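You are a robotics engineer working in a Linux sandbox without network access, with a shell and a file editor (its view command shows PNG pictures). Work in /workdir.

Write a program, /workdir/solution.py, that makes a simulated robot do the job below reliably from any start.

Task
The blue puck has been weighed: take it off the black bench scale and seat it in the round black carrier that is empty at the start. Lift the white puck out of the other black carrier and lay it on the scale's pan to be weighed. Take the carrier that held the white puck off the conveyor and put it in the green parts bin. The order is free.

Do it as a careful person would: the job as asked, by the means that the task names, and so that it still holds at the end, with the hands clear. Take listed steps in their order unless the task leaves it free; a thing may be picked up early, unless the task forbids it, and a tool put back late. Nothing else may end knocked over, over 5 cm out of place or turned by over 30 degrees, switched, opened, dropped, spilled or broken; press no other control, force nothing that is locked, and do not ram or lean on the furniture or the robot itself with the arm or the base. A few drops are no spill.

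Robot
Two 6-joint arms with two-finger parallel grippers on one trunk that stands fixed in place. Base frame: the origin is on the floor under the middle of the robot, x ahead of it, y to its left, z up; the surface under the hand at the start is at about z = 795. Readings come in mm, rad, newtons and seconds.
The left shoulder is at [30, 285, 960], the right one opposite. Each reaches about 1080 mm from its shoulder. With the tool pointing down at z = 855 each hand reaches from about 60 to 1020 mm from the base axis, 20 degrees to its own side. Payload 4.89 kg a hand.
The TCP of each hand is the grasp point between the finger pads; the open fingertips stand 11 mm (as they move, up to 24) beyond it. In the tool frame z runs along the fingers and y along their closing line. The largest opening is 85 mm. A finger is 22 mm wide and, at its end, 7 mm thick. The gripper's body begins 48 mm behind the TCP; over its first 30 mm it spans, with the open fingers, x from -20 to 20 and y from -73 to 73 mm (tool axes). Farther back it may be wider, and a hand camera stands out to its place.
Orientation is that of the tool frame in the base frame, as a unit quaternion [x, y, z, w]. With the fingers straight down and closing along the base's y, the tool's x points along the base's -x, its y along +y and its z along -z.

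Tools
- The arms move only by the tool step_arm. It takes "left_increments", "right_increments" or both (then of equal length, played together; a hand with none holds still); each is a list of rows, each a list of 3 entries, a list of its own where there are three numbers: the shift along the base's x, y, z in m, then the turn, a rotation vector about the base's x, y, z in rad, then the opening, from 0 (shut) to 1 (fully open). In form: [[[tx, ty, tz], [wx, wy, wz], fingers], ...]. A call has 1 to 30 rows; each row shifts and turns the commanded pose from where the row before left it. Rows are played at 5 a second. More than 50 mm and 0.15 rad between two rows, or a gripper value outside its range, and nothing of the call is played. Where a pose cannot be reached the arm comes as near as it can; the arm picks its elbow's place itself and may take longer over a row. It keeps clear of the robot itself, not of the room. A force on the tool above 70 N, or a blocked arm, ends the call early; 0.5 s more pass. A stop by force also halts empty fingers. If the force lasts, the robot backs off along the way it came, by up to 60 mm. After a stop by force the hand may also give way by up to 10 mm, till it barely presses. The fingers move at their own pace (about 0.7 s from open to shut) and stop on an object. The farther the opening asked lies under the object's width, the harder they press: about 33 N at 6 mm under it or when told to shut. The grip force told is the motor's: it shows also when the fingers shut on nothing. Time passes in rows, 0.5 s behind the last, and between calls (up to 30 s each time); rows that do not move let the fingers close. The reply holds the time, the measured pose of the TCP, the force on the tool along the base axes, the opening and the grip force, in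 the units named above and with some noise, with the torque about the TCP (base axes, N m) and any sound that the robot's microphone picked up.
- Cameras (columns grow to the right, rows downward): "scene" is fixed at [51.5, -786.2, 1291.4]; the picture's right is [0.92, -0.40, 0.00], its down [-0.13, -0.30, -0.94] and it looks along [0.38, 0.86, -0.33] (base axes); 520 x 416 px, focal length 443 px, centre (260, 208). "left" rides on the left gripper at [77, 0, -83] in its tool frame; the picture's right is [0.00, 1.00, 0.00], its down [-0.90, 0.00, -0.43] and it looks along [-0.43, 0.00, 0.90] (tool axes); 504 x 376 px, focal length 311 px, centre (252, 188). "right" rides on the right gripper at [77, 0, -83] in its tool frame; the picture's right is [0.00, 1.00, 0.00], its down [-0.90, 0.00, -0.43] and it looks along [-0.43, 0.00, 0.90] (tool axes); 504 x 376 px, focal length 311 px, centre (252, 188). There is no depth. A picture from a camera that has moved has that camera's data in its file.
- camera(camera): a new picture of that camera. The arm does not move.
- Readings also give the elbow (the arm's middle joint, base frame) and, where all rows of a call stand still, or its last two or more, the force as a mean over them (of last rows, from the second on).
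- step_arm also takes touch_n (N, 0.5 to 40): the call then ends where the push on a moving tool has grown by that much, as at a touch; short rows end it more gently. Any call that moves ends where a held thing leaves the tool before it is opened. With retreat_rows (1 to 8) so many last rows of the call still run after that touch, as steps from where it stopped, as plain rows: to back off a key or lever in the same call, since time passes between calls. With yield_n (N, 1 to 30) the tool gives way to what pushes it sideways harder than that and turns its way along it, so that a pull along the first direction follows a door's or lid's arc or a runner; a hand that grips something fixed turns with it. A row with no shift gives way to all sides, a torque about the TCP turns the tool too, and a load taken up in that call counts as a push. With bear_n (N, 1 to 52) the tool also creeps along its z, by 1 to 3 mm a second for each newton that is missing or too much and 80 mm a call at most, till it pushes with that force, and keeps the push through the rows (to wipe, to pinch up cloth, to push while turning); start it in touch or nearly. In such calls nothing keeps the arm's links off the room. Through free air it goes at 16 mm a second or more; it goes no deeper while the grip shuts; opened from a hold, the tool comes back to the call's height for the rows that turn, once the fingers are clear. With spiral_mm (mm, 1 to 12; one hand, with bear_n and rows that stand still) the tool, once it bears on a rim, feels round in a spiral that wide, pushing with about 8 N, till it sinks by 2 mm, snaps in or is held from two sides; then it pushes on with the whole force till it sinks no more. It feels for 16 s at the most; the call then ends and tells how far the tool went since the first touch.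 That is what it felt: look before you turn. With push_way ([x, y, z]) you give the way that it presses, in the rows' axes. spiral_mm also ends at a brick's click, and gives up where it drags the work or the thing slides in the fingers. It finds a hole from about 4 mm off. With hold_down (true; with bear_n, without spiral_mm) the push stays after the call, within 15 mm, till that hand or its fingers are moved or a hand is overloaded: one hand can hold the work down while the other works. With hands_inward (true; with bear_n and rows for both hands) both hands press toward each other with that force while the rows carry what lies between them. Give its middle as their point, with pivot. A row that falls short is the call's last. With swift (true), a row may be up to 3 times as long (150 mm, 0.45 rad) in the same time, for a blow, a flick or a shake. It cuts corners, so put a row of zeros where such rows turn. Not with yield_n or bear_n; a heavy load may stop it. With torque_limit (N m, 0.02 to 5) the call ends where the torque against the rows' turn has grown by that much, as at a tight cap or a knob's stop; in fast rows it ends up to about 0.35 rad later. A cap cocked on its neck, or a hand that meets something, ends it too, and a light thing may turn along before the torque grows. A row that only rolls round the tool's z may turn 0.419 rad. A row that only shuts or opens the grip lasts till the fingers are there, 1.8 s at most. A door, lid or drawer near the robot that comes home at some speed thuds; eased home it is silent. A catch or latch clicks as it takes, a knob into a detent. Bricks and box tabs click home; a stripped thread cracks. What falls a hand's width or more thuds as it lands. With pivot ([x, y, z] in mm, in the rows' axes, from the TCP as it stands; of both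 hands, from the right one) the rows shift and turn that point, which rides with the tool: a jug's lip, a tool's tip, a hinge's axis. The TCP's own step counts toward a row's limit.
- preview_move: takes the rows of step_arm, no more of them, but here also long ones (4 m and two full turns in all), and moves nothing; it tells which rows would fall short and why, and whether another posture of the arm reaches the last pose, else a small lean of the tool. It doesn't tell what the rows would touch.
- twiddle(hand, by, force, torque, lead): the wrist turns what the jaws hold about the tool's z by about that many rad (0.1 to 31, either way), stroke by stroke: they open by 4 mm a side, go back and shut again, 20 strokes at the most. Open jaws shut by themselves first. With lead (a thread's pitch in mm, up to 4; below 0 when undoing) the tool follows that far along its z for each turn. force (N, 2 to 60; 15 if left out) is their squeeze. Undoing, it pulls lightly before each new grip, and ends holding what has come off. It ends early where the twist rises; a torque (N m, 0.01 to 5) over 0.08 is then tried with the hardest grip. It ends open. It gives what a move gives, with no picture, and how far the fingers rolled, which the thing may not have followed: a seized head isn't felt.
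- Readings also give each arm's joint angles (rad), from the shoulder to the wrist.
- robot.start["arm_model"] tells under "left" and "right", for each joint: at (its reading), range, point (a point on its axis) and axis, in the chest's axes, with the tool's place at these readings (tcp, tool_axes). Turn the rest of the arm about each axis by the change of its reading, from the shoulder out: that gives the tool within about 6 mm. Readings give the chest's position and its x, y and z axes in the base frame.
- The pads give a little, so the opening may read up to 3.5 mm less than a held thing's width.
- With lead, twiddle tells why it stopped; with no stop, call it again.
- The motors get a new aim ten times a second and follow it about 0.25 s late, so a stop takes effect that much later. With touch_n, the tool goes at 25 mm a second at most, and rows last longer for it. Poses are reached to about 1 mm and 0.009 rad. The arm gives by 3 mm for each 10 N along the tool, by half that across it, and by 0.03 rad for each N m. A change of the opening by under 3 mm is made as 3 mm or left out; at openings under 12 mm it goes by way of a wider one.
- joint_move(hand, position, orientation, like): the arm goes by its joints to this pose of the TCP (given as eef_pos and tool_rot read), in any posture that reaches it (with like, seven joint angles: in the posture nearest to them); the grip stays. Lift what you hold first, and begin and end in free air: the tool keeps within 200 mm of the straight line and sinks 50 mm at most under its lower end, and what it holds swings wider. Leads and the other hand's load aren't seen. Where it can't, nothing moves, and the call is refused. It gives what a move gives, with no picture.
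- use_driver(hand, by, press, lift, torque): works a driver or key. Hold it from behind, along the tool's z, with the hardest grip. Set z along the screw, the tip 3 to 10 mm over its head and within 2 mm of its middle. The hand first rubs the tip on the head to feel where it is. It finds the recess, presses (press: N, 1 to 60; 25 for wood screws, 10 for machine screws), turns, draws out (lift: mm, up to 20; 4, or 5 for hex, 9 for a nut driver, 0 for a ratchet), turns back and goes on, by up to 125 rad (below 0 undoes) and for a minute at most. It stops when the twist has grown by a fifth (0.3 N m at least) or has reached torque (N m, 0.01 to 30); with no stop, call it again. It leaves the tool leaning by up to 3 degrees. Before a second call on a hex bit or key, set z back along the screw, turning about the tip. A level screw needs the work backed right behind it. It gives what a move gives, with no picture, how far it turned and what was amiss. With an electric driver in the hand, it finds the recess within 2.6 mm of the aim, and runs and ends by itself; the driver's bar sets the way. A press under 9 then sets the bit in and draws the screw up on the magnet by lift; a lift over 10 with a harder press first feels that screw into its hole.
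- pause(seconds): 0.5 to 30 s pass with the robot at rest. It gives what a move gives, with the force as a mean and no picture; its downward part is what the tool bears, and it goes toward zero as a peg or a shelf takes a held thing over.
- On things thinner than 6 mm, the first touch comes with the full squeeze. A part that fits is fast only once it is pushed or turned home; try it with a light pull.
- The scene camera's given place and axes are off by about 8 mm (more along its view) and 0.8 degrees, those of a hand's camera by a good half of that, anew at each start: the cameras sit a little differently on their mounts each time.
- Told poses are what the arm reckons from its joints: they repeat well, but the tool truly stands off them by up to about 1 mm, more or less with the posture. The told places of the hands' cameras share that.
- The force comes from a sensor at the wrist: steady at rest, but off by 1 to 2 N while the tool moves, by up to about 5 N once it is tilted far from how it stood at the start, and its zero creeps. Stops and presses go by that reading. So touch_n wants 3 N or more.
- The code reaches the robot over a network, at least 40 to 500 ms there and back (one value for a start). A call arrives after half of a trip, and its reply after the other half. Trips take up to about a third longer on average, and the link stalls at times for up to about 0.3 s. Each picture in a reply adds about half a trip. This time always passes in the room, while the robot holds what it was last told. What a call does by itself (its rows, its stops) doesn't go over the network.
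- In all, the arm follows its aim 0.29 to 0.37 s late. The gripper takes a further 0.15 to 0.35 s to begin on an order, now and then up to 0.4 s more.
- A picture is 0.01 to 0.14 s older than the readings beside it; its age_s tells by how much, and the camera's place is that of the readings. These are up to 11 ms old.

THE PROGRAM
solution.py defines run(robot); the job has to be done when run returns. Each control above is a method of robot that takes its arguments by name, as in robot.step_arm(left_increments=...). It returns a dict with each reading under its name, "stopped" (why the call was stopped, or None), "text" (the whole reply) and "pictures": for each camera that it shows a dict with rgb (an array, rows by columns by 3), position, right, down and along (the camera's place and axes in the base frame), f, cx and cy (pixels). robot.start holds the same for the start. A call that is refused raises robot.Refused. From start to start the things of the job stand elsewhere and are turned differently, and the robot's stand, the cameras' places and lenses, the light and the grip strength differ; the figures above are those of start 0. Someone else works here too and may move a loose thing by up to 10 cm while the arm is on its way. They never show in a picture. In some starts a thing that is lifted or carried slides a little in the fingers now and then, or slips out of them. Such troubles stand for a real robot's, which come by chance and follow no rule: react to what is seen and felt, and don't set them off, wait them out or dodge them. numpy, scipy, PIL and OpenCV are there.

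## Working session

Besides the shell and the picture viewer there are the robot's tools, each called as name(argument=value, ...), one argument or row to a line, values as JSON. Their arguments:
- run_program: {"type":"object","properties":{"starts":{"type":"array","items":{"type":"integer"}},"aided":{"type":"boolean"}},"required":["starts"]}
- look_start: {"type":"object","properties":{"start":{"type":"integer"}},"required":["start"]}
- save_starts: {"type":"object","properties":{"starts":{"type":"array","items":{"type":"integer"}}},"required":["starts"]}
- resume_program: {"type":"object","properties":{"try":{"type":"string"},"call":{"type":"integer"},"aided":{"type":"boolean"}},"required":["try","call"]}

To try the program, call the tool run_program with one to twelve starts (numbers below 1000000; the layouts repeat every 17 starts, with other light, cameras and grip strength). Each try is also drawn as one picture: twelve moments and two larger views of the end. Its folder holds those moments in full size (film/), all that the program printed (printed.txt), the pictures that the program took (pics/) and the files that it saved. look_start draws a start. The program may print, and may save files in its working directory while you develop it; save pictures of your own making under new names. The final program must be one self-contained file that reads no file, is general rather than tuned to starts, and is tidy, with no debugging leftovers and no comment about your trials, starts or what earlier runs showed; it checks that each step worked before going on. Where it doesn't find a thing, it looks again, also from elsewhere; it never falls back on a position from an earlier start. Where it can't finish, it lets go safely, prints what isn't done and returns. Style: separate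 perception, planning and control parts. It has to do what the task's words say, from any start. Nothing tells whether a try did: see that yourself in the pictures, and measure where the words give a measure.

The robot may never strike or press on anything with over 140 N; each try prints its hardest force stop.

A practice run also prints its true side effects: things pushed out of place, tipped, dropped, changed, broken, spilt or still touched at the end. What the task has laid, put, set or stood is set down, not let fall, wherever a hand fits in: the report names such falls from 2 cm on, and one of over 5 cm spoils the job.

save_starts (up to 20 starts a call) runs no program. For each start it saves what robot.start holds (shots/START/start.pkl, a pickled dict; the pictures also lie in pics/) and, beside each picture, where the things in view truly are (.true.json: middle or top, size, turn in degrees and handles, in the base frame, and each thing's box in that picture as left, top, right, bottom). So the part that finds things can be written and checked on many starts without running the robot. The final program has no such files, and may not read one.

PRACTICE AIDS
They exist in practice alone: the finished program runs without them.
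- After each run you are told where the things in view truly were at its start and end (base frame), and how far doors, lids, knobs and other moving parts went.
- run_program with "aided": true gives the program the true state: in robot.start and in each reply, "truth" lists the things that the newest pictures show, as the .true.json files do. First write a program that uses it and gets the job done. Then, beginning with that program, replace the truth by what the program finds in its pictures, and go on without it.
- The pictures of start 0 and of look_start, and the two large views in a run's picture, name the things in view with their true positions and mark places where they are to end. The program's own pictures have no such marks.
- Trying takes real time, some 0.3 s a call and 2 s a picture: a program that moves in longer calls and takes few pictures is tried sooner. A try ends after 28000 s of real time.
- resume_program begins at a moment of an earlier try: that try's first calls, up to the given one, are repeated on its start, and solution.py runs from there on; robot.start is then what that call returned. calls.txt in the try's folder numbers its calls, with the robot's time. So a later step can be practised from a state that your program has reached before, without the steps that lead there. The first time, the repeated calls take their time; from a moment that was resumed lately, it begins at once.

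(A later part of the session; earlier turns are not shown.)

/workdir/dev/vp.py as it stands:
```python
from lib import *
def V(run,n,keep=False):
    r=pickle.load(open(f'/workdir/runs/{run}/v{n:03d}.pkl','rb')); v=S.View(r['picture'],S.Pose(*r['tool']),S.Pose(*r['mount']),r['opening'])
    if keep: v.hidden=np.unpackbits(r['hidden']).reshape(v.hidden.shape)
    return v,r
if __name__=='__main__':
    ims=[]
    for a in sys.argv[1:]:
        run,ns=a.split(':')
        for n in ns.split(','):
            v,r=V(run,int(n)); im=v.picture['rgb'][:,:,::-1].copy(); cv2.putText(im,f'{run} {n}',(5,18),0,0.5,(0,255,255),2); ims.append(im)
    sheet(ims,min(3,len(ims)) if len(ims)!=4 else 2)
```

```bash
cd /workdir; cat src/5_job.py
```

```text
# ======================================================================================
# The job
# ======================================================================================

ROUNDS, ATTEMPTS, APPROACHES, DRAGS = 3, 8, 5, 6
SEAT_NUDGES = [np.zeros(3)] * 3 + [2.2 * heading(angle) for angle in np.radians([0, 120, 240, 60, 180, 300])]
FAR_LOOK, BELT_LOOK = 480.0, 380.0
CLOSE_LOOK = {BLUE: 170.0, WHITE: 290.0, SEAT: 250.0, SPARE: 290.0, SCALE: 380.0, BIN: 430.0}
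BENCH_PLACES = [np.array([x, y, TABLE_Z]) for x, y in
                [(420, -220), (400, 270), (620, 50), (280, -350), (620, -400), (620, 400), (280, 50),
                 (300, 480), (450, -620)]]
BELT_PLACES = [np.array([x, y, BELT_Z]) for x, y in [(830, 160), (830, -120), (830, 420)]]


class Impasse(Setback):
    """A setback after which the same step would fail in the same way."""


class Job:
    """Ties perception, planning and control together; one arm works while the other is parked."""

    def __init__(self, robot):
        self.robot = robot
        self.left, self.right = Arm(robot, "left"), Arm(robot, "right")
        self.room = Room()
        self.parked = set()
        self.spare_is_upside_down = False
        self.picks = 0

    # ---- Getting about ----------------------------------------------------------------

    def other(self, arm):
        return self.right if arm is self.left else self.left

    def arms_for(self, name, place):
        """Both arms, first the one that suits this thing at this place."""
        boundary = 130 if name in (BLUE, SEAT) else -200
        return (self.left, self.right) if place[1] > boundary else (self.right, self.left)

    def travel(self, arm, poses, back=0.0, rise=0.0, onward=lift_off):
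        """Go to the first pose from which the hand can also go its way onward; returns it, or None.

        The hand stops short of it: by back along the fingers, and by rise above.
        """
        depth = self.room.depth_under_conveyor(arm.pose.to_outer(arm.body()))
        if depth > 0:
            arm.move(arm.pose.shifted(-depth * heading(0)), step=15)
        without = [] if arm.load is None else [arm.load_name]
        terrain = Terrain(self.room.obstacles(without))

        def wrist_is_clear(pose):
            return not any(terrain.covers(wrist_points(step, arm.side)) for step in (pose, *onward(pose)))

        for pose in islice(filter(wrist_is_clear, poses), 16):
            goal = pose.advanced(-back).shifted(rise * UP)
            if terrain.covers(arm.outline(goal)):
                continue
            if arm.load is None:
                routes = [plan_route(arm.pose, goal, arm.outline, terrain)]
            else:
                loose_things = self.room.loose_things(without)
                routes = plan_carries(arm.pose, goal, arm.outline, arm.load, terrain, loose_things)
            for route in routes:
                if arm.reaches([*route, pose, *onward(pose)]):
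                    self.parked.discard(arm)
                    arm.move(*route)
                    return pose
        return None

    def use(self, arm):
        """The arm, once the other one has made way."""
        self.park(self.other(arm))
        return arm

    def park(self, arm):
        """Take the arm to its own side, with its camera on the scale."""
        if arm not in self.parked and SCALE in self.room.things:
            if self.travel(arm, side_poses(self.room.place_of(SCALE), arm.side, arm.mount)) is None:
                raise Impasse(f"the {arm.name} hand cannot make way")
            self.parked.add(arm)

    # ---- Looking ----------------------------------------------------------------------

    def look_at(self, name, target, distance):
        """A view of the place where a thing may be, or None if no hand gets there."""
        open_side = self.room.open_side(name, target)
        for arm in self.arms_for(name, target):
            poses = rank_poses(look_poses(target, distance, arm.mount, open_side), body_points(FULL_OPENING),
                               self.room.obstacles())
            if self.travel(self.use(arm), poses) is not None:
                if arm.opening_asked < FULL_OPENING:
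                    arm.set_opening(FULL_OPENING)
                return arm.look()
        return None

    def locate(self, name):
        """Find a thing, first where it is expected; returns a close view of it."""
        room, close = self.room, CLOSE_LOOK[name]
        places = BENCH_PLACES + (BELT_PLACES if name in (WHITE, SPARE) else [])
        looks = []
        if name in room.things:
            expected = room.place_of(name)
            places = sorted(places, key=lambda place: np.linalg.norm(place - expected))
            looks = [(expected, close), (expected, FAR_LOOK)]
        elif name == WHITE:
            places = BELT_PLACES
        looks += [(place, FAR_LOOK if place[2] < BELT_Z else BELT_LOOK) for place in places]
        for target, distance in looks:
            for _ in range(3):
                view = self.look_at(name, target, distance)
                if view is None or not room.spot(view, name):
                    break
                if distance == close and flat_distance(room.place_of(name), target) < 45:
                    return view
                target, distance = room.place_of(name), close
        raise Impasse(f"the {name} is nowhere to be seen")

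    def watch_scale(self, arm):
        """Let a parked arm find the scale, from elsewhere if need be; returns whether it did."""
        others = iter(side_poses(self.room.place_of(SCALE), arm.side, arm.mount)[1:])
        while not self.room.spot(arm.look(), SCALE):
            if self.travel(arm, others) is None:
                return False
        return True

    def survey(self):
        """Get to know where everything stands, from afar where that is enough."""
        for place, names in zip(BENCH_PLACES, [(BLUE, SEAT, SCALE), (BIN,)]):
            view = self.look_at(names[0], place, FAR_LOOK)
            for name in names if view else ():
                self.room.spot(view, name)
        for name in (SCALE, BIN, WHITE, SEAT):
            if name == BIN or name not in self.room.things:
                self.locate(name)

    # ---- Picking up and setting down --------------------------------------------------

    def hover_over(self, name, poses, opening, onward):
        """Bring a hand with this opening over one of the poses at a disc; returns arm and pose, or None."""
        disc = self.room.things[name]
        for arm in self.arms_for(name, disc.centre) if poses else ():
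            if arm.opening_asked != opening:
                arm.set_opening(opening)
            pose = self.travel(self.use(arm), poses, back=HOVER, onward=onward)
            if pose is not None:
                return arm, pose
        return None

    def draw_out(self, name, poses_at):
        """Topple a disc that stands, or slide one that lies into the open; returns whether that was tried."""
        if self.room.things[name].stands:
            self.locate(name)
        disc, obstacles = self.room.things[name], self.room.obstacles(without=[name])
        places = self.room.table_places()
        shift = way_down(disc, obstacles) if disc.stands else way_out(disc, places, obstacles, poses_at)
        touches = [] if shift is None else free_drags(disc, shift, obstacles)
        if (hovering := self.hover_over(name, touches, 0.0, partial(dragging, shift))) is None:
            return False
        arm, touch = hovering
        arm.rest_on(touch)
        (arm.topple if disc.stands else arm.drag)(shift)
        self.room.note_push(name, shift)
        self.locate(name)
        return True

    def approach(self, name, plan, opening, onward=lift_off):
        """Hover over a disc until two looks agree on its place, making room first if need be.

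        Returns the arm and the one of the plan's poses to which it is to come down.
        """
        room, poses_at = self.room, partial(plan, self.room, name)
        confirmed, drags = False, iter(range(DRAGS, -1, -1))
        for _ in range(APPROACHES):
            while (hovering := self.hover_over(name, poses_at(room.things[name]), opening, onward)) is None:
                if not (next(drags) and self.draw_out(name, poses_at)):
                    raise Impasse(f"no hand can get at the {name}")
            (arm, pose), expected = hovering, room.things[name]
            if room.spot(arm.look(), name) or confirmed:
                if room.things[name].is_near(expected):
                    return arm, pose.shifted(room.things[name].centre - expected.centre)
            else:
                self.locate(name)
                confirmed = room.things[name].is_near(expected)
        raise Setback(f"the {name} does not stay where it was seen")

    def pick(self, name):
        """Take a disc up; returns the arm that holds it."""
        arm, grasp = self.approach(name, free_grasps, GRIPS[name].opening)
        self.picks += 1
        arm.take(name, self.room.things[name], GRIPS[name], grasp)
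        arm.move(arm.pose.shifted(ROUTE_MARGIN * UP), step=10)
        return arm

    def pick_spare(self):
        """Take the carrier up. If the fingers find no recess, it is turned over before the next try."""
        if self.spare_is_upside_down:
            self.spare_is_upside_down = False
            self.turn_over(SPARE)
        try:
            return self.pick(SPARE)
        except Blocked:
            self.spare_is_upside_down = self.room.things[SPARE].is_on_table
            raise

    def turn_over(self, name):
        arm, touch = self.approach(name, free_overturns, FULL_OPENING, lambda pose: Overturn(pose).waypoints)
        turning = Overturn(touch)
        arm.rest_on(touch)
        arm.overturn(turning)
        self.room.note_push(name, OVERTURN_LENGTH * turning.way)
        self.locate(name)

    def hover_to_set(self, arm, options, height):
        """Bring the held disc over the best of these setting poses; returns that pose."""
        obstacles = self.room.obstacles(without=[arm.load_name] + [SEAT] * (arm.load_name == BLUE))
        body = np.vstack([arm.body(), body_points(arm.grip.opening)])
        ranked = rank_poses([(pose.shifted(2 * UP), cost) for pose, cost in options], body, obstacles)
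        pose = self.travel(arm, [pose.shifted(-2 * UP) for pose in ranked], rise=height)
        if pose is None:
            raise Setback(f"there is no room to set the {arm.load_name} down")
        return pose

    def set_down(self, arm, pose):
        """Lower the held disc until it rests at about this pose, and let go.

        A carrier, held off its middle, may turn in the fingers before it pushes back.
        """
        yields = arm.load.kind is CARRIER
        touched = arm.feel(pose.shifted((-4 if yields else -9) * UP), step=5)
        if not (touched or yields) or arm.pose.origin[2] > pose.origin[2] + 15:
            raise Setback(f"the {arm.load_name} did not come to rest where it should")
        self.release(arm)

    def release(self, arm):
        """Let go of a disc that rests, and draw the fingers clear of it."""
        name = arm.load_name
        self.room.things[name] = arm.let_go(arm.grip.opening)
        self.room.fallen.discard(name)
        arm.move(arm.pose.shifted(HOVER * UP), step=15)

    def put_aside(self, arm):
        """Set the held disc down on a free part of the table, or else on what is under it."""
        try:
            obstacles = self.room.obstacles(without=[arm.load_name])
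            options = table_settings(arm.load, arm.pose, self.room.table_places(), obstacles)
            self.set_down(arm, self.hover_to_set(arm, options, ROUTE_MARGIN))
        except Slipped:
            raise
        except Setback:
            arm.feel(arm.pose.shifted((TABLE_Z - 9 - arm.load.carried_by(arm.pose).lowest) * UP), step=5)
            self.release(arm)

    def recover(self, setback):
        """After a setback, leave both hands empty."""
        print(f"Setback: {setback}.")
        for arm in (self.left, self.right):
            try:
                if arm.load is not None and not isinstance(setback, Slipped):
                    self.put_aside(arm)
                elif arm.load is not None:
                    self.room.note_fall(arm.load_name, arm.let_go(arm.load_width + 9))
                    self.robot.pause(seconds=1.0)
                elif arm not in self.parked:
                    if arm.opening_asked == 0:
                        arm.set_opening(arm.opening + 14)
                    arm.move(arm.pose.shifted(ROUTE_MARGIN * UP))
            except Slipped as slip:
                self.recover(slip)
            except Setback as trouble:
                print(f"Setback: {trouble}.")

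    # ---- The three steps, each with its check -----------------------------------------

    def blue_is_seated(self):
        self.locate(SEAT)
        view = self.locate(BLUE)
        puck, seat = self.room.things[BLUE], self.room.things[SEAT]
        return (flat_distance(puck.centre, seat.centre) < 20 and is_seated(view, puck, seat)
                and BLUE not in self.room.fallen)

    def seat_blue(self):
        room = self.room
        arm = self.pick(BLUE)
        for nudge in SEAT_NUDGES:
            expected = room.things[SEAT]
            options = level_settings(arm.load, expected.top - RECESS_DEPTH * UP, tool_yaw(arm.pose))
            self.hover_to_set(arm, options, HOVER)
            if not room.spot(arm.look(), SEAT):
                raise Setback(f"the {SEAT} is not where it was")
            if room.things[SEAT].is_near(expected) and self.lower_into_seat(arm, nudge):
                return self.release(arm)
        raise Setback(f"the {BLUE} does not go into the carrier")

    def lower_into_seat(self, arm, nudge):
        """Lower the puck until it touches; returns whether it got down to the floor of the recess."""
        floor = self.room.things[SEAT].foot + (CARRIER.height - RECESS_DEPTH) * UP
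        seated = setting_pose(arm.load, floor + nudge, tool_yaw(arm.pose))
        over_rim = seated.shifted((RECESS_DEPTH + 4) * UP)
        if not arm.feel(over_rim, step=5) and flat_distance(arm.pose.origin, over_rim.origin) > 0.3:
            arm.move(over_rim)
        return arm.feel(seated.shifted(-5 * UP)) and arm.pose.origin[2] < seated.origin[2] + 2.2

    def white_is_on_pan(self):
        self.locate(WHITE)
        if WHITE in self.room.fallen or is_on_conveyor(self.room.things[WHITE]):
            return False
        self.locate(SCALE)
        return self.room.lies_on_pan(self.room.things[WHITE])

    def lay_white(self):
        room = self.room
        if BLUE in room.things and flat_distance(room.things[BLUE].centre, room.pan_middle()) < 100:
            raise Impasse("the pan is not free")
        arm = self.pick(WHITE)
        for _ in range(APPROACHES):
            expected = room.pan_middle()
            options = level_settings(arm.load, expected, tool_yaw(arm.pose))
            pose = self.hover_to_set(arm, options, ROUTE_MARGIN)
            if not self.watch_scale(self.other(arm)):
                raise Setback(f"the {SCALE} is not where it was")
            if flat_distance(room.pan_middle(), expected) < 14:
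                arm.look()
                return self.set_down(arm, setting_pose(arm.load, expected, tool_yaw(pose)))
        raise Setback(f"the {SCALE} does not stay where it was seen")

    def spare_is_in_bin(self):
        try:
            self.locate(SPARE)
        except Impasse:
            if shows_black_in_bin(self.locate(BIN), self.room.things[BIN]):
                return True
            raise
        if is_on_conveyor(self.room.things[SPARE]):
            return False
        self.locate(BIN)
        return self.room.lies_in_bin(self.room.things[SPARE])

    def bin_spare(self):
        room = self.room
        arm = self.pick_spare()
        for _ in range(APPROACHES):
            expected, load = room.things[BIN], arm.load
            options = bin_settings(load, expected, tool_yaw(arm.pose))
            pose = self.hover_to_set(arm, options, BIN_HEIGHT + ROUTE_MARGIN)
            if not room.spot(arm.look(), BIN):
                raise Setback(f"the {BIN} is not where it was")
            ends = [[BIN_LENGTH / 2, 0, 0], [-BIN_LENGTH / 2, 0, 0]]
            shift = abs(room.things[BIN].to_outer(ends) - expected.to_outer(ends)).max()
            if shift < 6 and arm.load.is_near(load):
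                return self.set_down(arm, pose)
        raise Setback(f"the {BIN} does not stay where it was seen")

    # ---- The whole --------------------------------------------------------------------

    def see_through(self, check, act):
        """Act until the check holds; returns whether it does."""
        for attempt in range(ATTEMPTS + 1):
            try:
                if check():
                    return True
                if attempt < ATTEMPTS:
                    act()
            except Setback as setback:
                self.recover(setback)
                if isinstance(setback, Impasse):
                    break
        return False

    def work(self):
        """Do the steps, then go over them again until a round needs no work. Returns what is undone."""
        steps = {"seating the blue puck in the carrier": (self.blue_is_seated, self.seat_blue),
                 "laying the white puck on the scale's pan": (self.white_is_on_pan, self.lay_white),
                 "putting the conveyor's carrier in the bin": (self.spare_is_in_bin, self.bin_spare)}
        undone = list(steps)
        try:
            self.survey()
            for _ in range(ROUNDS):
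                picks = self.picks
                undone = [title for title, step in steps.items() if not self.see_through(*step)]
                if self.picks == picks:
                    break
            for arm in (self.left, self.right):
                self.park(arm)
        except Setback as setback:
            self.recover(setback)
        return undone


def run(robot):
    undone = Job(robot).work()
    print("Not done: " + "; ".join(undone) + "." if undone else "All three steps are done.")
```

```bash
cd /workdir; cat src/2_room.py src/4_control.py; cat build.sh dev/res.sh dev/b_s1.txt dev/ed.py
```

```text
# ---- What is known of the room --------------------------------------------------------

BLUE, WHITE, SEAT, SPARE = "blue puck", "white puck", "carrier on the table", "conveyor's carrier"
SCALE, BIN = "scale", "bin"
KINDS = {BLUE: BLUE_PUCK, WHITE: WHITE_PUCK, SEAT: CARRIER, SPARE: CARRIER}


class Room:
    """Where each thing was last seen: a Disc for pucks and carriers, a frame for scale and bin."""

    def __init__(self):
        self.things = {}
        self.fallen = set()      # names of discs that slipped and have not been set down since
        self.conveyor = None

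    def place_of(self, name):
        thing = self.things[name]
        return thing.top if name in KINDS else thing.origin + UP * (60 if name == BIN else SCALE_HEIGHT)

    def spot(self, view, name):
        """Look for a thing in a picture and note it; returns whether it was found."""
        if name == SCALE:
            found = find_scale(view)
        elif name == BIN:
            found = find_bin(view, self.things.get(BIN))
        else:
            found = self.spot_disc(view, name)
        if found is not None:
            self.things[name] = found
            if name == WHITE and self.conveyor is None:
                self.note_conveyor()
        return found is not None

    def spot_disc(self, view, name):
        """The disc, sought first where it was and then all over the picture; or None."""
        refit = fit_on_table if name == SEAT else fit_lying
        if name in self.things:
            disc = refit(view, self.things[name], slack=9)
            if is_convincing(view, disc, least_shown=0.3) and self.may_be(name, disc):
                return disc
        on_bench, on_belt = (TABLE_Z, TABLE_Z + 25), (BELT_Z, BELT_Z + 12)
        levels = [on_bench, on_belt] if name in (WHITE, SPARE) else [on_bench]
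        discs = [disc for level in levels for disc in find_discs(view, KINDS[name], *level)
                 if self.may_be(name, disc)]
        if not discs and name in self.fallen:
            if name == SPARE:
                return find_leaning(view, self.things[BIN])
            discs = [disc for disc in find_standing(view, KINDS[name]) if self.may_be(name, disc)]
        return refit(view, max(discs, key=lambda disc: disc.support), slack=4) if discs else None

    def may_be(self, name, disc):
        """Whether the named thing could lie where this disc was seen."""
        if name == SPARE and SEAT in self.things:
            if flat_distance(disc.centre, self.things[SEAT].centre) < CARRIER.radius:
                return False
        if self.conveyor is None:
            return name != WHITE or is_on_conveyor(disc)
        if any(Block(self.conveyor, ranges).distance(disc.top) < -5 for ranges in CONVEYOR_PARTS):
            return False
        depth = self.conveyor.to_inner(disc.centre)[0]
        return depth > -140 if is_on_conveyor(disc) else depth < -40

    def note_conveyor(self):
        """The white puck starts at the conveyor's stopping place, in its carrier."""
        x, y, _ = self.things[WHITE].centre
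        self.conveyor = on_table(x, y, 0.0)
        self.things[SPARE] = Disc(CARRIER, np.array([x, y, BELT_Z + CARRIER.height / 2]), UP)

    def note_fall(self, name, disc):
        """Expect a disc that was dropped to lie on what was under it."""
        over_belt = self.conveyor is not None and self.conveyor.to_inner(disc.centre)[0] > -110
        self.things[name] = disc.laid_on(disc.foot + over_belt * (BELT_Z - TABLE_Z) * UP)
        self.fallen.add(name)

    def note_push(self, name, shift):
        """Expect a disc that was slid or tipped over by shift to lie flat on the table."""
        self.things[name] = self.things[name].laid_on(self.things[name].foot + shift)

    def obstacles(self, without=()):
        blocks = [Block(on_table(0, 0, 0), ((-2000, 2000), (-2000, 2000), (-100, 0)))]
        if self.conveyor is not None:
            blocks += [Block(self.conveyor, ranges) for ranges in CONVEYOR_PARTS]
        return blocks + self.loose_things(without)

    def loose_things(self, without=()):
        things = [self.things[name] for name in KINDS if name in self.things and name not in without]
        if BIN in self.things:
            things += [Block(self.things[BIN], slab) for slab in bin_slabs()]
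        if SCALE in self.things:
            x, y = SCALE_LENGTH / 2, SCALE_WIDTH / 2
            things.append(Block(self.things[SCALE], ((-x, x), (-y, y), (0, SCALE_HEIGHT))))
        return things

    def depth_under_conveyor(self, points):
        """How far the points reach in under the conveyor; below zero if they stay short of it."""
        if self.conveyor is None:
            return -np.inf
        depths = self.conveyor.to_inner(points)[:, 0] - FRAME_FRONT
        return np.max(depths, where=points[:, 2] < BELT_Z - 45, initial=-np.inf)

    def open_side(self, name, place):
        """The level direction from which a thing at this place shows best; zero if it does from above."""
        if self.depth_under_conveyor(place[None]) > -20:
            return -heading(0)
        disc = self.things.get(name)
        leans_there = name == SPARE and disc and disc.stands and flat_distance(disc.centre, place) < 20
        return heading(bearing(disc.normal)) if leans_there else np.zeros(3)

    def overhang(self, place):
        """How far a place at the belt's height lies out beyond the part of it that surely bears."""
        if self.conveyor is None or place[2] < BELT_Z:
            return 0.0
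        return max(0.0, BELT_FRONT - self.conveyor.to_inner(place)[0])

    def table_places(self):
        return self.conveyor.to_outer(box_corners(*(np.arange(*span, 25) for span in TABLE_AREA), [0]))

    def pan_middle(self):
        return self.things[SCALE].to_outer([PAN_OFFSET, 0, SCALE_HEIGHT])

    def lies_on_pan(self, puck):
        offset = (puck.centre - self.pan_middle()) @ self.things[SCALE].axes
        return (abs(offset[:2]).max() < PAN_HALF_WIDTH - puck.kind.radius - 8 and puck.tilt < 0.08
                and abs(offset[2] - puck.kind.height / 2) < 6)

    def lies_in_bin(self, disc):
        inner = self.things[BIN].to_inner(disc.centre)
        return bool(np.all(abs(inner[:2]) < [BIN_LENGTH / 2, BIN_WIDTH / 2]) and inner[2] < BIN_FRONT_HEIGHT)


def is_on_conveyor(disc):
    return disc.lowest > BELT_Z - 45


def is_seated(view, puck, carrier):
    """Whether the puck lies in the carrier's recess; caught on the rim it is off centre and juts up."""
    puck = fit_disc(view, puck, slack=3, tilt_slack=0.05, sunk=RECESS_DEPTH)
    view.hide_disc(puck)
    carrier = fit_on_table(view, carrier, slack=4)
    jut = puck.corners[:, 2].max() - (carrier.top[2] - RECESS_DEPTH + puck.kind.height)
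    return carrier.support > 0.6 and flat_distance(puck.centre, carrier.centre) + jut < 4.5


# ======================================================================================
# Control
# ======================================================================================

FREE_STEP, CARRY_STEP, DRAG_STEP, FEEL_STEP = 45.0, 30.0, 7.0, 3.0      # mm a row
TOUCH_FORCE, LIGHT_FORCE, PIN_FORCE = 4.0, 11.0, 42.0                    # N


class Setback(Exception):
    """Something did not go as planned; the step may be tried again."""


class Blocked(Setback):
    """The fingers met something before they got down to the grasp."""


class Slipped(Setback):
    """The held thing has left the fingers."""


def rows_along(poses, openings):
    """The rows from each pose to the next, with the opening or openings to be asked at the poses."""
    openings = np.broadcast_to(openings, len(poses)) / FULL_OPENING
    return [[((b.origin - a.origin) / 1000).tolist(), turn_vector(b.axes @ a.axes.T).tolist(), float(opening)]
            for a, b, opening in zip(poses, poses[1:], openings[1:])]


class Arm:
    """One arm, with its gripper and camera. load is the held disc, in the tool frame."""

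    def __init__(self, robot, name):
        self.robot, self.name = robot, name
        self.side = 1 if name == "left" else -1
        self.load, self.load_name, self.load_width, self.grip = None, None, 0.0, None
        self.opening_asked = FULL_OPENING
        self.take_readings(robot.start)
        picture = robot.start["pictures"][name]
        self.mount = self.told_mount = self.pose.inverse() @ camera_pose(picture)
        self.calibration_views = [View(picture, self.pose, self.told_mount, self.opening)]

    def take_readings(self, reply):
        """Note pose and opening, and check that the load is still held; returns why the call stopped."""
        self.pose = Pose(np.array(reply[f"{self.name}_eef_pos"], float),
                         Rotation.from_quat(reply[f"{self.name}_tool_rot"]).as_matrix())
        self.opening = float(reply[f"{self.name}_opening"])
        stopped = reply["stopped"] or ""
        if self.load is not None and ("left the tool" in stopped or self.opening < self.load_width - 5):
            raise Slipped(f"the {self.load_name} slipped out of the fingers")
        return stopped

    def body(self):
        return body_points(self.opening, self.load)

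    def outline(self, pose):
        """Points of the hand, its load and the wrist in the base frame, were the tool at this pose."""
        return np.vstack([pose.to_outer(self.body()), wrist_points(pose, self.side)])

    def rows(self, waypoints, step, turn_step):
        """Rows that lead through the waypoints, each at most step long and turning by turn_step."""
        poses = [self.pose]
        for waypoint in waypoints:
            poses += sweep(poses[-1], waypoint, step, turn_step)
        return rows_along(poses, self.opening_asked)

    def reaches(self, waypoints):
        try:
            reply = self.robot.preview_move(**{f"{self.name}_increments": self.rows(waypoints, 150, 0.6)})
        except self.robot.Refused:
            return False
        return "every row is in reach" in reply["text"]

    def play(self, rows, **options):
        """Play rows and return why they were stopped, if they were."""
        for first in range(0, len(rows), 30):
            try:
                reply = self.robot.step_arm(**{f"{self.name}_increments": rows[first:first + 30]}, **options)
            except self.robot.Refused as refusal:
                raise Setback(f"a move was refused: {refusal}") from refusal
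            stopped = self.take_readings(reply)
            if stopped:
                break
        return stopped

    def move(self, *waypoints, step=None):
        step = step or (FREE_STEP if self.load is None else CARRY_STEP)
        stopped = self.play(self.rows(waypoints, step, 0.12))
        if stopped or np.linalg.norm(self.pose.origin - waypoints[-1].origin) > 15:
            raise Setback(f"the {self.name} hand did not arrive: {stopped or 'out of reach'}")

    def feel(self, goal, step=FEEL_STEP):
        """Move slowly toward the goal until something is touched; returns whether it was."""
        return bool(self.play(self.rows([goal], step, 0.05), touch_n=TOUCH_FORCE))

    def bear_down(self, rows, force):
        """Play rows while the tool keeps pressing down."""
        self.play(rows, bear_n=force, push_way=(-UP).tolist())

    def set_opening(self, opening):
        self.opening_asked = min(opening, FULL_OPENING)
        self.play(self.rows([self.pose], FREE_STEP, 0.12))

    def take(self, name, disc, grip, grasp):
        """Come down to the grasp, shut the fingers, and check that they hold what they should."""
        self.move(grasp.advanced(-HOVER))
        self.feel(grasp.advanced(grip.probe))
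        if grasp.to_inner(self.pose.origin)[2] < -2.5:
            raise Blocked(f"the fingers met something on their way down to the {name}")
        if grip.probe:
            self.move(self.pose.shifted(0.5 * UP))
        self.set_opening(0.0)
        if abs(self.opening - grip.width) > 4.5:
            raise Setback(f"the fingers missed the {name}")
        held = disc.carried_by(self.pose.inverse())
        self.load, self.load_name = replace(held, normal=-np.sign(held.normal[2]) * held.normal), name
        self.load_width, self.grip = self.opening, grip

    def rest_on(self, touch):
        """Bring the fingertips down on what lies at this pose."""
        self.move(touch.advanced(-HOVER))
        if not self.feel(touch.advanced(9)):
            raise Setback("the fingertips found nothing to rest on")
        if touch.to_inner(self.pose.origin)[2] < -9:
            raise Setback("the fingertips met something on their way down")

    def drag(self, shift):
        """Pin down the disc that the fingertips rest on, draw it along at that height, and lift off."""
        still = rows_along([self.pose] * 9, self.opening_asked)
        self.bear_down(still, PIN_FORCE)
        self.play(self.rows([self.pose.shifted(shift)], DRAG_STEP, 0.05))
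        self.bear_down(still, TOUCH_FORCE)
        self.play(self.rows([self.pose.advanced(-HOVER)], DRAG_STEP, 0.05))

    def topple(self, shift):
        """Draw the crest that the fingertips rest on over by shift, following it down, and lift off."""
        self.bear_down(self.rows([self.pose] * 4 + [self.pose.shifted(shift)], DRAG_STEP, 0.05), LIGHT_FORCE)
        self.play(self.rows([self.pose.advanced(-HOVER)], DRAG_STEP, 0.05))

    def overturn(self, turning):
        """Turn over the carrier that the fingers rest on; pinned down, it bears their squeeze."""
        start, rolled, squeeze = turning.rolling[0], turning.rolling[-1], FULL_OPENING - 5
        rolling = (rows_along([start] * 6, FULL_OPENING)
                   + rows_along([start] * 6 + turning.rolling, squeeze))
        closing = (rows_along([rolled] * 6, squeeze)
                   + rows_along(turning.closing, np.minimum(turning.openings, squeeze)))
        for rows, force, end in (rolling, PIN_FORCE, rolled), (closing, LIGHT_FORCE, turning.closing[-1]):
            self.bear_down(rows, force)
            self.opening_asked = min(self.opening + 4, FULL_OPENING)
            if self.pose.origin[2] < end.origin[2] - 12:
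                raise Setback("the carrier did not rise with the fingers")
        self.topple(TOPPLING_DRAG * turning.way)

    def let_go(self, opening):
        """Open the fingers; returns the disc that they held, in the base frame."""
        disc, self.load = self.load.carried_by(self.pose), None
        self.set_opening(opening)
        return disc

    def look(self):
        """A new view, taken at rest. The first ones calibrate the camera; a held disc is measured anew."""
        self.take_readings(self.robot.pause(seconds=0.5))
        picture = self.robot.camera(camera=self.name)["pictures"][self.name]
        if len(self.calibration_views) < 3 and self.opening > FULL_OPENING - 1:
            views = self.calibration_views
            views.append(View(picture, self.pose, self.told_mount, self.opening))
            self.mount = calibrate_mount(views[-1], np.mean([view.brightness for view in views], axis=0))
        view = View(picture, self.pose, self.mount, self.opening)
        if self.load is not None:
            held = fit_held(view, self.load.carried_by(self.pose))
            if held is not None:
                self.load = held.carried_by(self.pose.inverse())
            view.hide_disc(self.load.carried_by(self.pose))
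        return view

#!/bin/sh
# build.sh [dev]: concatenates src into solution.py
cd /workdir && cat src/[0-8]*.py > solution.py && if [ "$1" = dev ]; then cat dev/wrap.py >> solution.py; fi && python3 -m py_compile solution.py && wc -l solution.py
#!/bin/sh
# res.sh Wx Wy < body : dev build whose run resumes with a known conveyor anchor; body uses job, room
cd /workdir; ./build.sh dev >/dev/null
printf '\n\ndef run(robot):\n  try:\n    job = Job(_Proxy(robot).resumed()); room = job.room; room.conveyor = on_table(%s, %s, 0)\n' $1 $2 >> solution.py
sed 's/^/    /' >> solution.py
printf '  except Exception: print(_tb.format_exc()[-900:])\n' >> solution.py
python3 -m py_compile solution.py
room.things[BIN] = on_table(490, 323, np.radians(-128)); room.things[SCALE] = on_table(520, -36, 0)
room.things[SEAT] = Disc(CARRIER, np.array([451, -211, 801.5]), UP)
room.things[BLUE] = Disc(BLUE_PUCK, np.array([538, -35, 822.5]), UP)
room.note_fall(SPARE, Disc(CARRIER, np.array([730, 225, 900.]), UP))
job.parked.add(job.right)
print(job.see_through(job.spare_is_in_bin, job.bin_spare))
def sub(f,a,b):
    f='/workdir/src/'+{0:'0_head',1:'1_perception',2:'2_room',3:'3_planning',4:'4_control',5:'5_job'}[f]+'.py'
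    s=open(f).read(); assert s.count(a)==1,(f,a,s.count(a)); open(f,'w').write(s.replace(a,b))
```

```bash
cd /workdir; cat dev/layouts.py dev/t23.py dev/t20.py; sed -n 100,200p runs/068_start139/log.txt | cut -c1-220 | head -5; cd dev; python3 vp.py 068_start139:39,44,45
```

```text
import sys, json, glob; sys.path.insert(0,'/workdir')
from solution import *
def layout(n):
    th={}
    for f in glob.glob(f'/workdir/shots/{n}/pics/*.true.json'):
        for t in json.load(open(f))['things']:
            key=t['name']
            if key in('puck','puck carrier'): key+= 'hi' if t['centre'][2]>900 else 'lo'
            th[key]=t
    room=Room()
    pan=th['bench scale pan']['top']; room.conveyor=on_table(pan[0]+308,pan[1]+249,0)
    room.things[SCALE]=on_table(pan[0]-18,pan[1],0)
    b=th.get('parts bin') or th['good bin']; c=b.get('centre') or b['top']
    room.things[BIN]=on_table(c[0],c[1],np.radians(b['yaw']-90))
    c=th['carrier']['top']; room.things[SEAT]=Disc(CARRIER,np.array([c[0],c[1],801.5]),UP)
    room.things[BLUE]=Disc(BLUE_PUCK,np.array([c[0],c[1],812.5]),UP)
    room.things[WHITE]=Disc(WHITE_PUCK,np.array([pan[0],pan[1],822.5]),UP)
    return room
from layouts import *
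import time
for n in map(int,sys.argv[1:]):
    room=layout(n); obs=room.obstacles(); T=Terrain(obs); P=room.table_places()
    cache={}
    def at(d):
        k=tuple(np.round(d.centre,1))
        if k not in cache: cache[k]=free_overturns(room,SPARE,d)
        return cache[k]
    ok=lambda d: any(not any(T.covers(wrist_points(s,1)) for s in (p,*Overturn(p).waypoints)) for p in at(d))
    inbin=lambda f: np.all(abs(room.things[BIN].to_inner(f)[:2])<[118,75])
    res=[]
    for x in range(-140,-330,-35):
        for y in range(150,-150,-35):
            f=room.conveyor.to_outer([x,y,0])
            if room_around(f,obs)<48 or inbin(f): continue
            d=Disc(CARRIER,f+6.5*UP,UP); good='-'
            for k in range(7):
                if ok(d): good=str(k); break
                s=way_out(d,P,obs,at)
                if s is None: good='N'; break
                d=d.laid_on(d.foot+s+np.random.randn(3)*[3,3,0])
            res.append(good)
    print(n,''.join(res),flush=True)
import sys, time, tracemalloc, resource; sys.path.insert(0,'/workdir')
from solution import *
room=Room(); room.conveyor=on_table(896,114,0)
room.things[BIN]=on_table(428,137,1); room.things[SCALE]=on_table(570,-135,0)
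room.things[SEAT]=Disc(CARRIER,np.array([504,-365,801.5]),UP)
load=Disc(BLUE_PUCK,np.array([0,0,11.]),-UP)
start=Pose(np.array([524.5,-119.7,853.5]),tool_axes(0)); goal=Pose(np.array([504,-365,857.]),tool_axes(0))
def outline(p): return np.vstack([p.to_outer(body_points(76,load)), wrist_points(p,-1)])
print(outline(start).shape)
T=Terrain(room.obstacles())
tracemalloc.start(); t=time.process_time()
r=plan_carries(start,goal,outline,load,T,room.loose_things())
print('cpu',time.process_time()-t,'peak MB',tracemalloc.get_traced_memory()[1]/1e6, 'rss',resource.getrusage(resource.RUSAGE_SELF).ru_maxrss/1e3)
print([[np.round(p.origin).tolist() for p in x] for x in r])
125 PIC 22 left [803.5, 157.0, 1160.6]  | 
   spot conveyor's carrier [845.9, 163.5, 950.2] tilt 0 sup 0.96 0.0s
126 t190.2 left 1  [803.5, 157.0, 1160.6] yaw 0 tip 12 F [0.9, 0.1, 0.7] o 25.5 
128 t193.7 left 9  [807.9, 141.4, 1010.1] yaw -60 tip 0 F [0.4, -0.2, 0.0] o 25.5 
130 PIC 23 left [807.8, 141.7, 1009.8]  | 
```

View /workdir/dev/z.png

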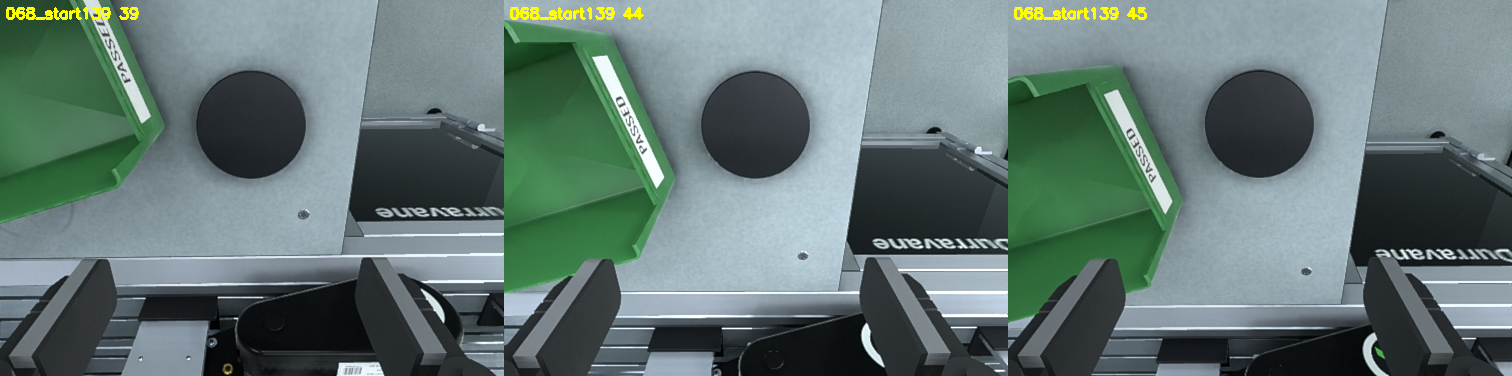

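```bash
cd /workdir; sed -n 100,230p runs/068_start139/log.txt | cut -c1-170
```

```text
125 PIC 22 left [803.5, 157.0, 1160.6]  | 
   spot conveyor's carrier [845.9, 163.5, 950.2] tilt 0 sup 0.96 0.0s
126 t190.2 left 1  [803.5, 157.0, 1160.6] yaw 0 tip 12 F [0.9, 0.1, 0.7] o 25.5 
128 t193.7 left 9  [807.9, 141.4, 1010.1] yaw -60 tip 0 F [0.4, -0.2, 0.0] o 25.5 
130 PIC 23 left [807.8, 141.7, 1009.8]  | 
   spot conveyor's carrier [845.9, 163.9, 951.3] tilt 0 sup 0.97 0.0s
131 t197.1 left 1  [807.8, 141.8, 1010.7] yaw -60 tip 0 F [0.6, -0.4, -0.1] o 25.5 
132 t201.0 left 13 {'touch_n': 4.0} [807.8, 141.9, 976.7] yaw -60 tip 0 F [0.3, -0.5, 1.0] o 25.5 stopped in row 13 (left hand): the force on the tool changed by as much 
133 t202.3 left 1  [807.8, 141.9, 976.7] yaw -60 tip 0 F [0.4, -0.3, 0.5] o 25.5 
134 t204.0 left 1  [808.1, 141.9, 977.5] yaw -60 tip 0 F [0.2, -0.2, 1.1] o 11.2 
135 t205.6 left 2  [807.8, 142.0, 997.3] yaw -60 tip 0 F [0.6, -0.3, -1.8] o 11.2 
137 t210.7 left 19  [667.0, 141.1, 1002.9] yaw -42 tip 4 F [0.6, 0.0, -0.3] o 0.0 stopped in row 8 (left hand): the held thing left the tool; the commanded pose i
PRINT Setback: the conveyor's carrier slipped out of the fingers.
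138 t212.4 left 1  [666.9, 141.1, 1002.9] yaw -42 tip 4 F [0.5, -0.3, -0.3] o 19.9 
139 pause {'seconds': 1.0} 
141 t217.4 left 7  [695.5, 165.7, 1015.1] yaw 0 tip 0 F [0.1, -0.4, -0.5] o 19.9 
142 t219.5 left 1  [695.5, 165.6, 1014.9] yaw 0 tip 0 F [-0.1, -0.4, -0.3] o 85.1 
144 PIC 24 left [695.5, 165.6, 1014.9]  | 
   spot conveyor's carrier [692.3, 169.2, 799.4] tilt 0 sup 0.90 0.0s
146 t224.7 left 7  [454.0, 147.0, 1196.8] yaw 0 tip 0 F [0.4, -0.1, -0.4] o 85.1 
148 PIC 25 left [454.4, 147.0, 1196.9]  | 
   spot bin [488.6, 153.3, 795.0] yaw 107.3 0.1s
149 t229.9 left 1  [454.4, 147.0, 1197.0] yaw 0 tip 0 F [0.0, -0.3, -0.1] o 24.9 
151 t233.9 left 12  [654.7, 146.6, 858.6] yaw -60 tip 0 F [-0.1, -0.2, 0.0] o 24.9 
153 PIC 26 left [654.6, 146.7, 858.7]  | 
   spot conveyor's carrier [692.2, 169.3, 800.2] tilt 0 sup 0.90 0.1s
154 t237.5 left 1  [654.2, 147.4, 859.9] yaw -60 tip 0 F [0.1, -0.2, 0.1] o 24.9 
155 t240.9 left 13 {'touch_n': 4.0} [654.2, 147.3, 831.4] yaw -60 tip 0 F [0.6, -0.6, 0.8] o 24.9 stopped in row 12 (left hand): the force on the tool changed by as much 
PRINT Setback: the fingers met something on their way down to the conveyor's carrier.
156 t242.1 left 1  [653.8, 147.4, 851.7] yaw -60 tip 0 F [0.4, -0.3, -0.6] o 24.9 
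158 t245.9 left 10  [693.9, 163.1, 1013.3] yaw 0 tip 0 F [0.0, -0.3, -0.4] o 24.9 
159 t248.1 left 1  [693.8, 163.0, 1013.2] yaw 0 tip 0 F [0.1, -0.3, -0.4] o 84.8 
161 PIC 27 left [693.8, 163.0, 1013.2]  | 
   spot conveyor's carrier [692.2, 168.9, 799.4] tilt 0 sup 0.92 0.0s
163 t253.6 left 7  [453.3, 145.9, 1197.2] yaw 0 tip 0 F [0.4, -0.1, -0.3] o 84.8 
165 PIC 28 left [453.3, 145.8, 1197.3]  | 
   spot bin [489.2, 153.1, 795.0] yaw 106.9 0.2s
166 t267.3 left 1  [453.3, 145.8, 1197.3] yaw 0 tip 0 F [0.2, -0.2, -0.2] o 0.0 
168 t271.1 left 11  [675.1, 187.4, 864.2] yaw -30 tip 22 F [0.5, -0.1, 0.9] o 0.0 
169 t272.4 left 1  [674.2, 187.4, 864.3] yaw -30 tip 22 F [0.9, 0.2, 0.8] o 0.0 
170 t275.9 left 15 {'touch_n': 4.0} [684.1, 182.3, 833.6] yaw -30 tip 22 F [0.4, -0.4, 1.2] o 0.0 stopped in row 13 (left hand): the force on the tool changed by as much 
171 t278.7 left 8 {'bear_n': 42.0, 'push_way': [-0.0, -0.0, -1.0]} [684.0, 182.5, 833.3] yaw -30 tip 23 F [-8.4, 1.3, 41.4] o 0.0 
172 t281.3 left 8  [660.6, 226.1, 833.5] yaw -30 tip 24 F [2.2, -4.3, 43.1] o 0.0 
173 t284.1 left 8 {'bear_n': 4.0, 'push_way': [-0.0, -0.0, -1.0]} [657.7, 227.2, 833.9] yaw -30 tip 22 F [1.5, -0.1, 4.3] o 0.0 
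174 t286.2 left 5  [645.5, 233.1, 863.7] yaw -30 tip 22 F [0.7, 0.1, 0.4] o 0.0 
176 t289.5 left 7  [666.6, 207.9, 1015.5] yaw 0 tip 0 F [0.0, 0.4, -0.4] o 0.0 
177 t291.6 left 1  [666.6, 208.0, 1015.5] yaw 0 tip 0 F [-0.2, 0.0, -0.2] o 85.1 
179 PIC 29 left [666.6, 208.0, 1015.5]  | 
   spot conveyor's carrier [668.8, 212.4, 799.6] tilt 0 sup 0.96 0.0s
181 t298.3 left 14  [511.5, 224.5, 1220.0] yaw -90 tip 29 F [0.7, -0.1, -1.3] o 85.1 
182 t308.6 left 1  [511.5, 224.5, 1219.7] yaw -90 tip 29 F [0.8, -0.3, -1.2] o 0.0 
184 t313.2 left 15  [654.5, 217.0, 863.5] yaw -15 tip 0 F [0.1, -0.4, 0.1] o 0.0 
185 t314.5 left 1  [654.2, 217.0, 865.0] yaw -15 tip 0 F [0.6, -0.5, 0.3] o 0.0 
186 t318.2 left 15 {'touch_n': 4.0} [654.6, 217.0, 831.3] yaw -15 tip 0 F [-0.2, -0.4, 1.5] o 0.0 stopped in row 14 (left hand): the force on the tool changed by as much 
187 t320.9 left 8 {'bear_n': 42.0, 'push_way': [-0.0, -0.0, -1.0]} [654.6, 217.0, 831.1] yaw -15 tip 0 F [-10.4, 2.3, 41.3] o 0.0 
188 t322.1 left 1  [654.5, 217.1, 831.1] yaw -15 tip 1 F [-0.1, -3.6, 39.0] o 0.0 
189 t324.9 left 8 {'bear_n': 4.0, 'push_way': [-0.0, -0.0, -1.0]} [651.6, 218.4, 831.4] yaw -15 tip 0 F [0.6, -1.6, 3.9] o 0.0 
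190 t327.0 left 5  [651.5, 218.5, 863.5] yaw -15 tip 0 F [0.1, 0.3, -0.4] o 0.0 
192 t329.5 left 4  [665.6, 207.6, 1015.0] yaw 0 tip 0 F [0.1, -0.5, 0.1] o 0.0 
193 t331.7 left 1  [665.8, 207.5, 1014.8] yaw 0 tip 0 F [0.0, -0.1, -0.2] o 85.1 
195 PIC 30 left [665.8, 207.5, 1014.8]  | 
   spot conveyor's carrier [666.2, 213.5, 799.6] tilt 0 sup 0.96 0.0s
197 t338.6 left 14  [510.3, 225.1, 1220.2] yaw -90 tip 29 F [0.7, -0.6, -1.0] o 85.1 
198 t350.1 left 1  [509.9, 225.0, 1220.7] yaw -90 tip 29 F [0.7, -0.3, -1.1] o 0.0 
200 t354.7 left 15  [657.6, 227.3, 863.7] yaw -15 tip 0 F [0.1, 0.3, 0.4] o 0.0 
201 t356.0 left 1  [658.1, 224.6, 864.7] yaw -15 tip 0 F [0.3, 0.3, 0.0] o 0.0 
202 t359.8 left 15 {'touch_n': 4.0} [658.4, 226.3, 831.4] yaw -15 tip 0 F [0.4, -0.2, 0.8] o 0.0 stopped in row 13 (left hand): the force on the tool changed by as much a
203 t362.5 left 8 {'bear_n': 42.0, 'push_way': [-0.0, -0.0, -1.0]} [658.3, 226.3, 831.2] yaw -15 tip 0 F [-11.6, 2.5, 43.3] o 0.0 
204 t365.8 left 11  [625.6, 279.8, 831.5] yaw -15 tip 1 F [11.3, -13.4, 37.5] o 0.0 
205 t368.4 left 8 {'bear_n': 4.0, 'push_way': [-0.0, -0.0, -1.0]} [619.7, 284.3, 831.6] yaw -15 tip 0 F [2.3, -1.0, 4.4] o 0.0 
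206 t370.6 left 5  [618.5, 284.7, 864.0] yaw -15 tip 0 F [0.1, 0.0, -0.5] o 0.0 
208 t373.1 left 4  [627.9, 264.8, 1014.4] yaw 0 tip 0 F [0.7, 0.4, -0.6] o 0.0 
209 t375.5 left 1  [628.0, 264.7, 1014.9] yaw 0 tip 0 F [0.1, 0.2, -0.6] o 85.1 
211 PIC 31 left [628.0, 264.7, 1014.9]  | 
   spot conveyor's carrier [636.8, 269.0, 798.6] tilt 0 sup 1.00 0.0s
212 t387.5 left 1  [628.0, 264.7, 1014.9] yaw 0 tip 0 F [0.0, 0.6, -0.4] o 0.0 
214 t390.0 left 4  [634.5, 283.0, 863.7] yaw 0 tip 15 F [-0.2, -0.2, -0.4] o 0.0 
215 t391.4 left 1  [635.1, 282.1, 864.1] yaw 0 tip 15 F [-0.3, -0.2, -0.5] o 0.0 
216 t395.1 left 15 {'touch_n': 4.0} [626.3, 282.4, 833.6] yaw 0 tip 15 F [-0.1, -0.5, 0.5] o 0.0 stopped in row 13 (left hand): the force on the tool changed by as much a
217 t397.7 left 8 {'bear_n': 42.0, 'push_way': [-0.0, -0.0, -1.0]} [626.2, 282.4, 833.3] yaw 0 tip 15 F [-12.0, 1.4, 42.7] o 0.0 
218 t400.8 left 10  [600.8, 343.3, 833.1] yaw 0 tip 14 F [3.1, -7.2, 39.1] o 0.0 
219 t403.5 left 8 {'bear_n': 4.0, 'push_way': [-0.0, -0.0, -1.0]} [596.0, 345.0, 833.4] yaw 0 tip 15 F [-0.2, 0.3, 6.0] o 0.0 
220 t405.7 left 5  [603.5, 344.8, 864.0] yaw 0 tip 15 F [-0.3, -0.3, -1.3] o 0.0 
222 t408.1 left 4  [606.8, 325.7, 1015.1] yaw 0 tip 0 F [0.3, 0.0, -0.3] o 0.0 
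223 t410.2 left 1  [606.9, 325.4, 1015.4] yaw 0 tip 0 F [0.5, 0.0, -0.4] o 85.1 
225 PIC 32 left [606.9, 325.4, 1015.4]  | 
   spot conveyor's carrier [607.2, 331.7, 799.8] tilt 0 sup 1.00 0.0s
226 preview left left hand would fall short: row 15, 16 (row 15: the arm would meet the robot's body; short by 42.0 mm and 0.0 rad; another posture of the arm reaches 
228 t417.5 left 14  [510.8, 226.0, 1219.7] yaw -90 tip 29 F [0.3, -0.3, -1.6] o 85.1 
229 t429.6 left 1  [510.8, 226.1, 1219.5] yaw -90 tip 28 F [0.4, -0.3, -1.5] o 0.0 
231 t434.5 left 17  [600.9, 344.9, 863.7] yaw 0 tip 0 F [0.5, 0.0, 0.5] o 0.0 
232 t435.8 left 1  [599.6, 345.2, 865.0] yaw 0 tip 0 F [0.3, 0.1, -0.3] o 0.0 
233 t439.5 left 15 {'touch_n': 4.0} [599.9, 345.3, 831.5] yaw 0 tip 0 F [0.3, -0.2, 0.6] o 0.0 stopped in row 14 (left hand): the force on the tool changed by as much as 
234 t442.2 left 8 {'bear_n': 42.0, 'push_way': [-0.0, -0.0, -1.0]} [599.9, 345.2, 831.4] yaw 0 tip 0 F [-10.3, -0.2, 41.6] o 0.0 
235 t444.5 left 6  [587.2, 375.8, 831.4] yaw 0 tip 0 F [2.4, -4.9, 39.3] o 0.0 
236 t447.2 left 8 {'bear_n': 4.0, 'push_way': [-0.0, -0.0, -1.0]} [583.7, 377.0, 831.6] yaw 0 tip 0 F [2.0, -0.9, 4.2] o 0.0 
237 t449.4 left 5  [583.5, 377.0, 863.9] yaw 0 tip 0 F [0.5, 0.0, -0.6] o 0.0 
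239 t451.9 left 4  [591.2, 357.0, 1014.8] yaw 0 tip 0 F [0.4, -0.4, -0.7] o 0.0 
240 t454.0 left 1  [591.0, 357.0, 1014.4] yaw 0 tip 0 F [0.4, -0.1, -0.7] o 84.8 
242 PIC 33 left [591.0, 357.0, 1014.4]  | 
   spot conveyor's carrier [591.2, 363.2, 799.7] tilt 0 sup 1.00 0.0s
243 preview left left hand would fall short: row 13, 14, 15 (row 13: the arm would meet the robot's body; short by 4.0 mm and 0.0 rad; another posture of the arm reach
244 preview left left hand would fall short: row 13, 14 (row 13: the arm would meet the robot's body; short by 38.0 mm and 0.0 rad; another posture of the arm reaches 
245 preview left left hand would fall short: row 13, 14, 15 (row 13: the arm would meet the robot's body; short by 14.0 mm and 0.0 rad; no clear posture reaches the la
246 preview left left hand would fall short: row 12, 13, 14 (row 12: the arm would meet the robot's body; short by 9.0 mm and 0.0 rad; no clear posture reaches the las
247 preview left left hand would fall short: row 13, 14, 15 (row 13: the arm would meet the robot's body; short by 18.0 mm and 0.0 rad; no clear posture reaches the la
249 t463.4 left 14  [510.7, 225.0, 1220.1] yaw -90 tip 29 F [0.8, -0.1, -1.5] o 84.8 
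250 preview right right hand would fall short: row 5, 6, 7, 8, 9, 10, 11, 12, 13, 14, 15, 16, 17, 18 (row 5: the arm would meet the other arm; short by 126.0 mm and 0.5
251 t482.4 left 1  [510.8, 225.3, 1220.0] yaw -90 tip 29 F [0.9, 0.0, -1.4] o 0.0 
253 t487.4 left 17  [577.3, 364.2, 864.5] yaw 0 tip 0 F [0.2, -0.4, 0.3] o 0.0 
254 t488.6 left 1  [576.1, 363.6, 864.8] yaw 0 tip 0 F [0.3, -0.3, 0.2] o 0.0 
255 t492.3 left 15 {'touch_n': 4.0} [575.4, 363.3, 831.6] yaw 0 tip 0 F [0.9, -0.2, 1.0] o 0.0 stopped in row 14 (left hand): the force on the tool changed by as much as 
256 t494.9 left 8 {'bear_n': 42.0, 'push_way': [-0.0, -0.0, -1.0]} [575.4, 363.3, 831.5] yaw 0 tip 0 F [-8.8, -0.2, 40.1] o 0.0 
257 t498.1 left 10  [510.5, 362.8, 831.4] yaw 0 tip 0 F [5.7, -0.2, 38.9] o 0.0 
258 t500.7 left 8 {'bear_n': 4.0, 'push_way': [-0.0, -0.0, -1.0]} [506.2, 363.1, 831.4] yaw 0 tip 0 F [-0.3, -0.2, 5.5] o 0.0 
259 t502.8 left 5  [506.1, 362.8, 863.7] yaw 0 tip 0 F [0.5, 0.1, -0.4] o 0.0 
261 t505.2 left 4  [521.6, 356.8, 1014.5] yaw 0 tip 0 F [0.4, -0.1, -0.2] o 0.0 
262 t507.5 left 1  [522.1, 357.1, 1014.7] yaw 0 tip 0 F [0.5, 0.0, -0.2] o 85.1 
264 PIC 34 left [522.1, 357.1, 1014.7]  | 
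   spot conveyor's carrier [521.0, 363.7, 799.8] tilt 0 sup 1.00 0.0s
265 preview left left hand would fall short: row 12, 13, 14, 15 (row 12: the arm would meet the robot's body; short by 9.0 mm and 0.0 rad; another posture of the arm r
266 preview left left hand would fall short: row 11, 12, 13, 14, 15 (row 11: the arm would meet the robot's body; short by 5.0 mm and 0.087 rad; no clear posture reach
267 preview left left hand would fall short: row 12, 13, 14, 15 (row 12: the arm would meet the robot's body; short by 45.0 mm and 0.017 rad; no clear posture reaches 
268 preview left left hand would fall short: row 11, 12, 13, 14, 15 (row 11: the arm would meet the robot's body; short by 10.0 mm and 0.157 rad; no clear posture reac
269 preview left left hand would fall short: row 11, 12, 13, 14, 15 (row 11: the arm would meet the robot's body; short by 11.0 mm and 0.175 rad; no clear posture reac
270 preview left left hand would fall short: row 11, 12, 13, 14, 15 (row 11: the arm would meet the robot's body; short by 11.0 mm and 0.192 rad; no clear posture reac
272 t517.8 left 14  [510.7, 225.5, 1220.3] yaw -90 tip 29 F [0.4, -0.1, -1.5] o 85.1 
273 preview right right hand would fall short: row 5, 6, 7, 8, 9, 10, 11, 12, 13, 14, 15, 16, 17, 18 (row 5: the arm would meet the other arm; short by 131.0 mm and 0.5
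PRINT Setback: no hand can get at the conveyor's carrier.
275 t522.7 right 14  [491.7, -317.2, 964.9] yaw 0 tip 0 F [0.0, 0.1, 1.0] o 84.8 
277 PIC 35 right [491.8, -317.3, 964.8]  | 
```

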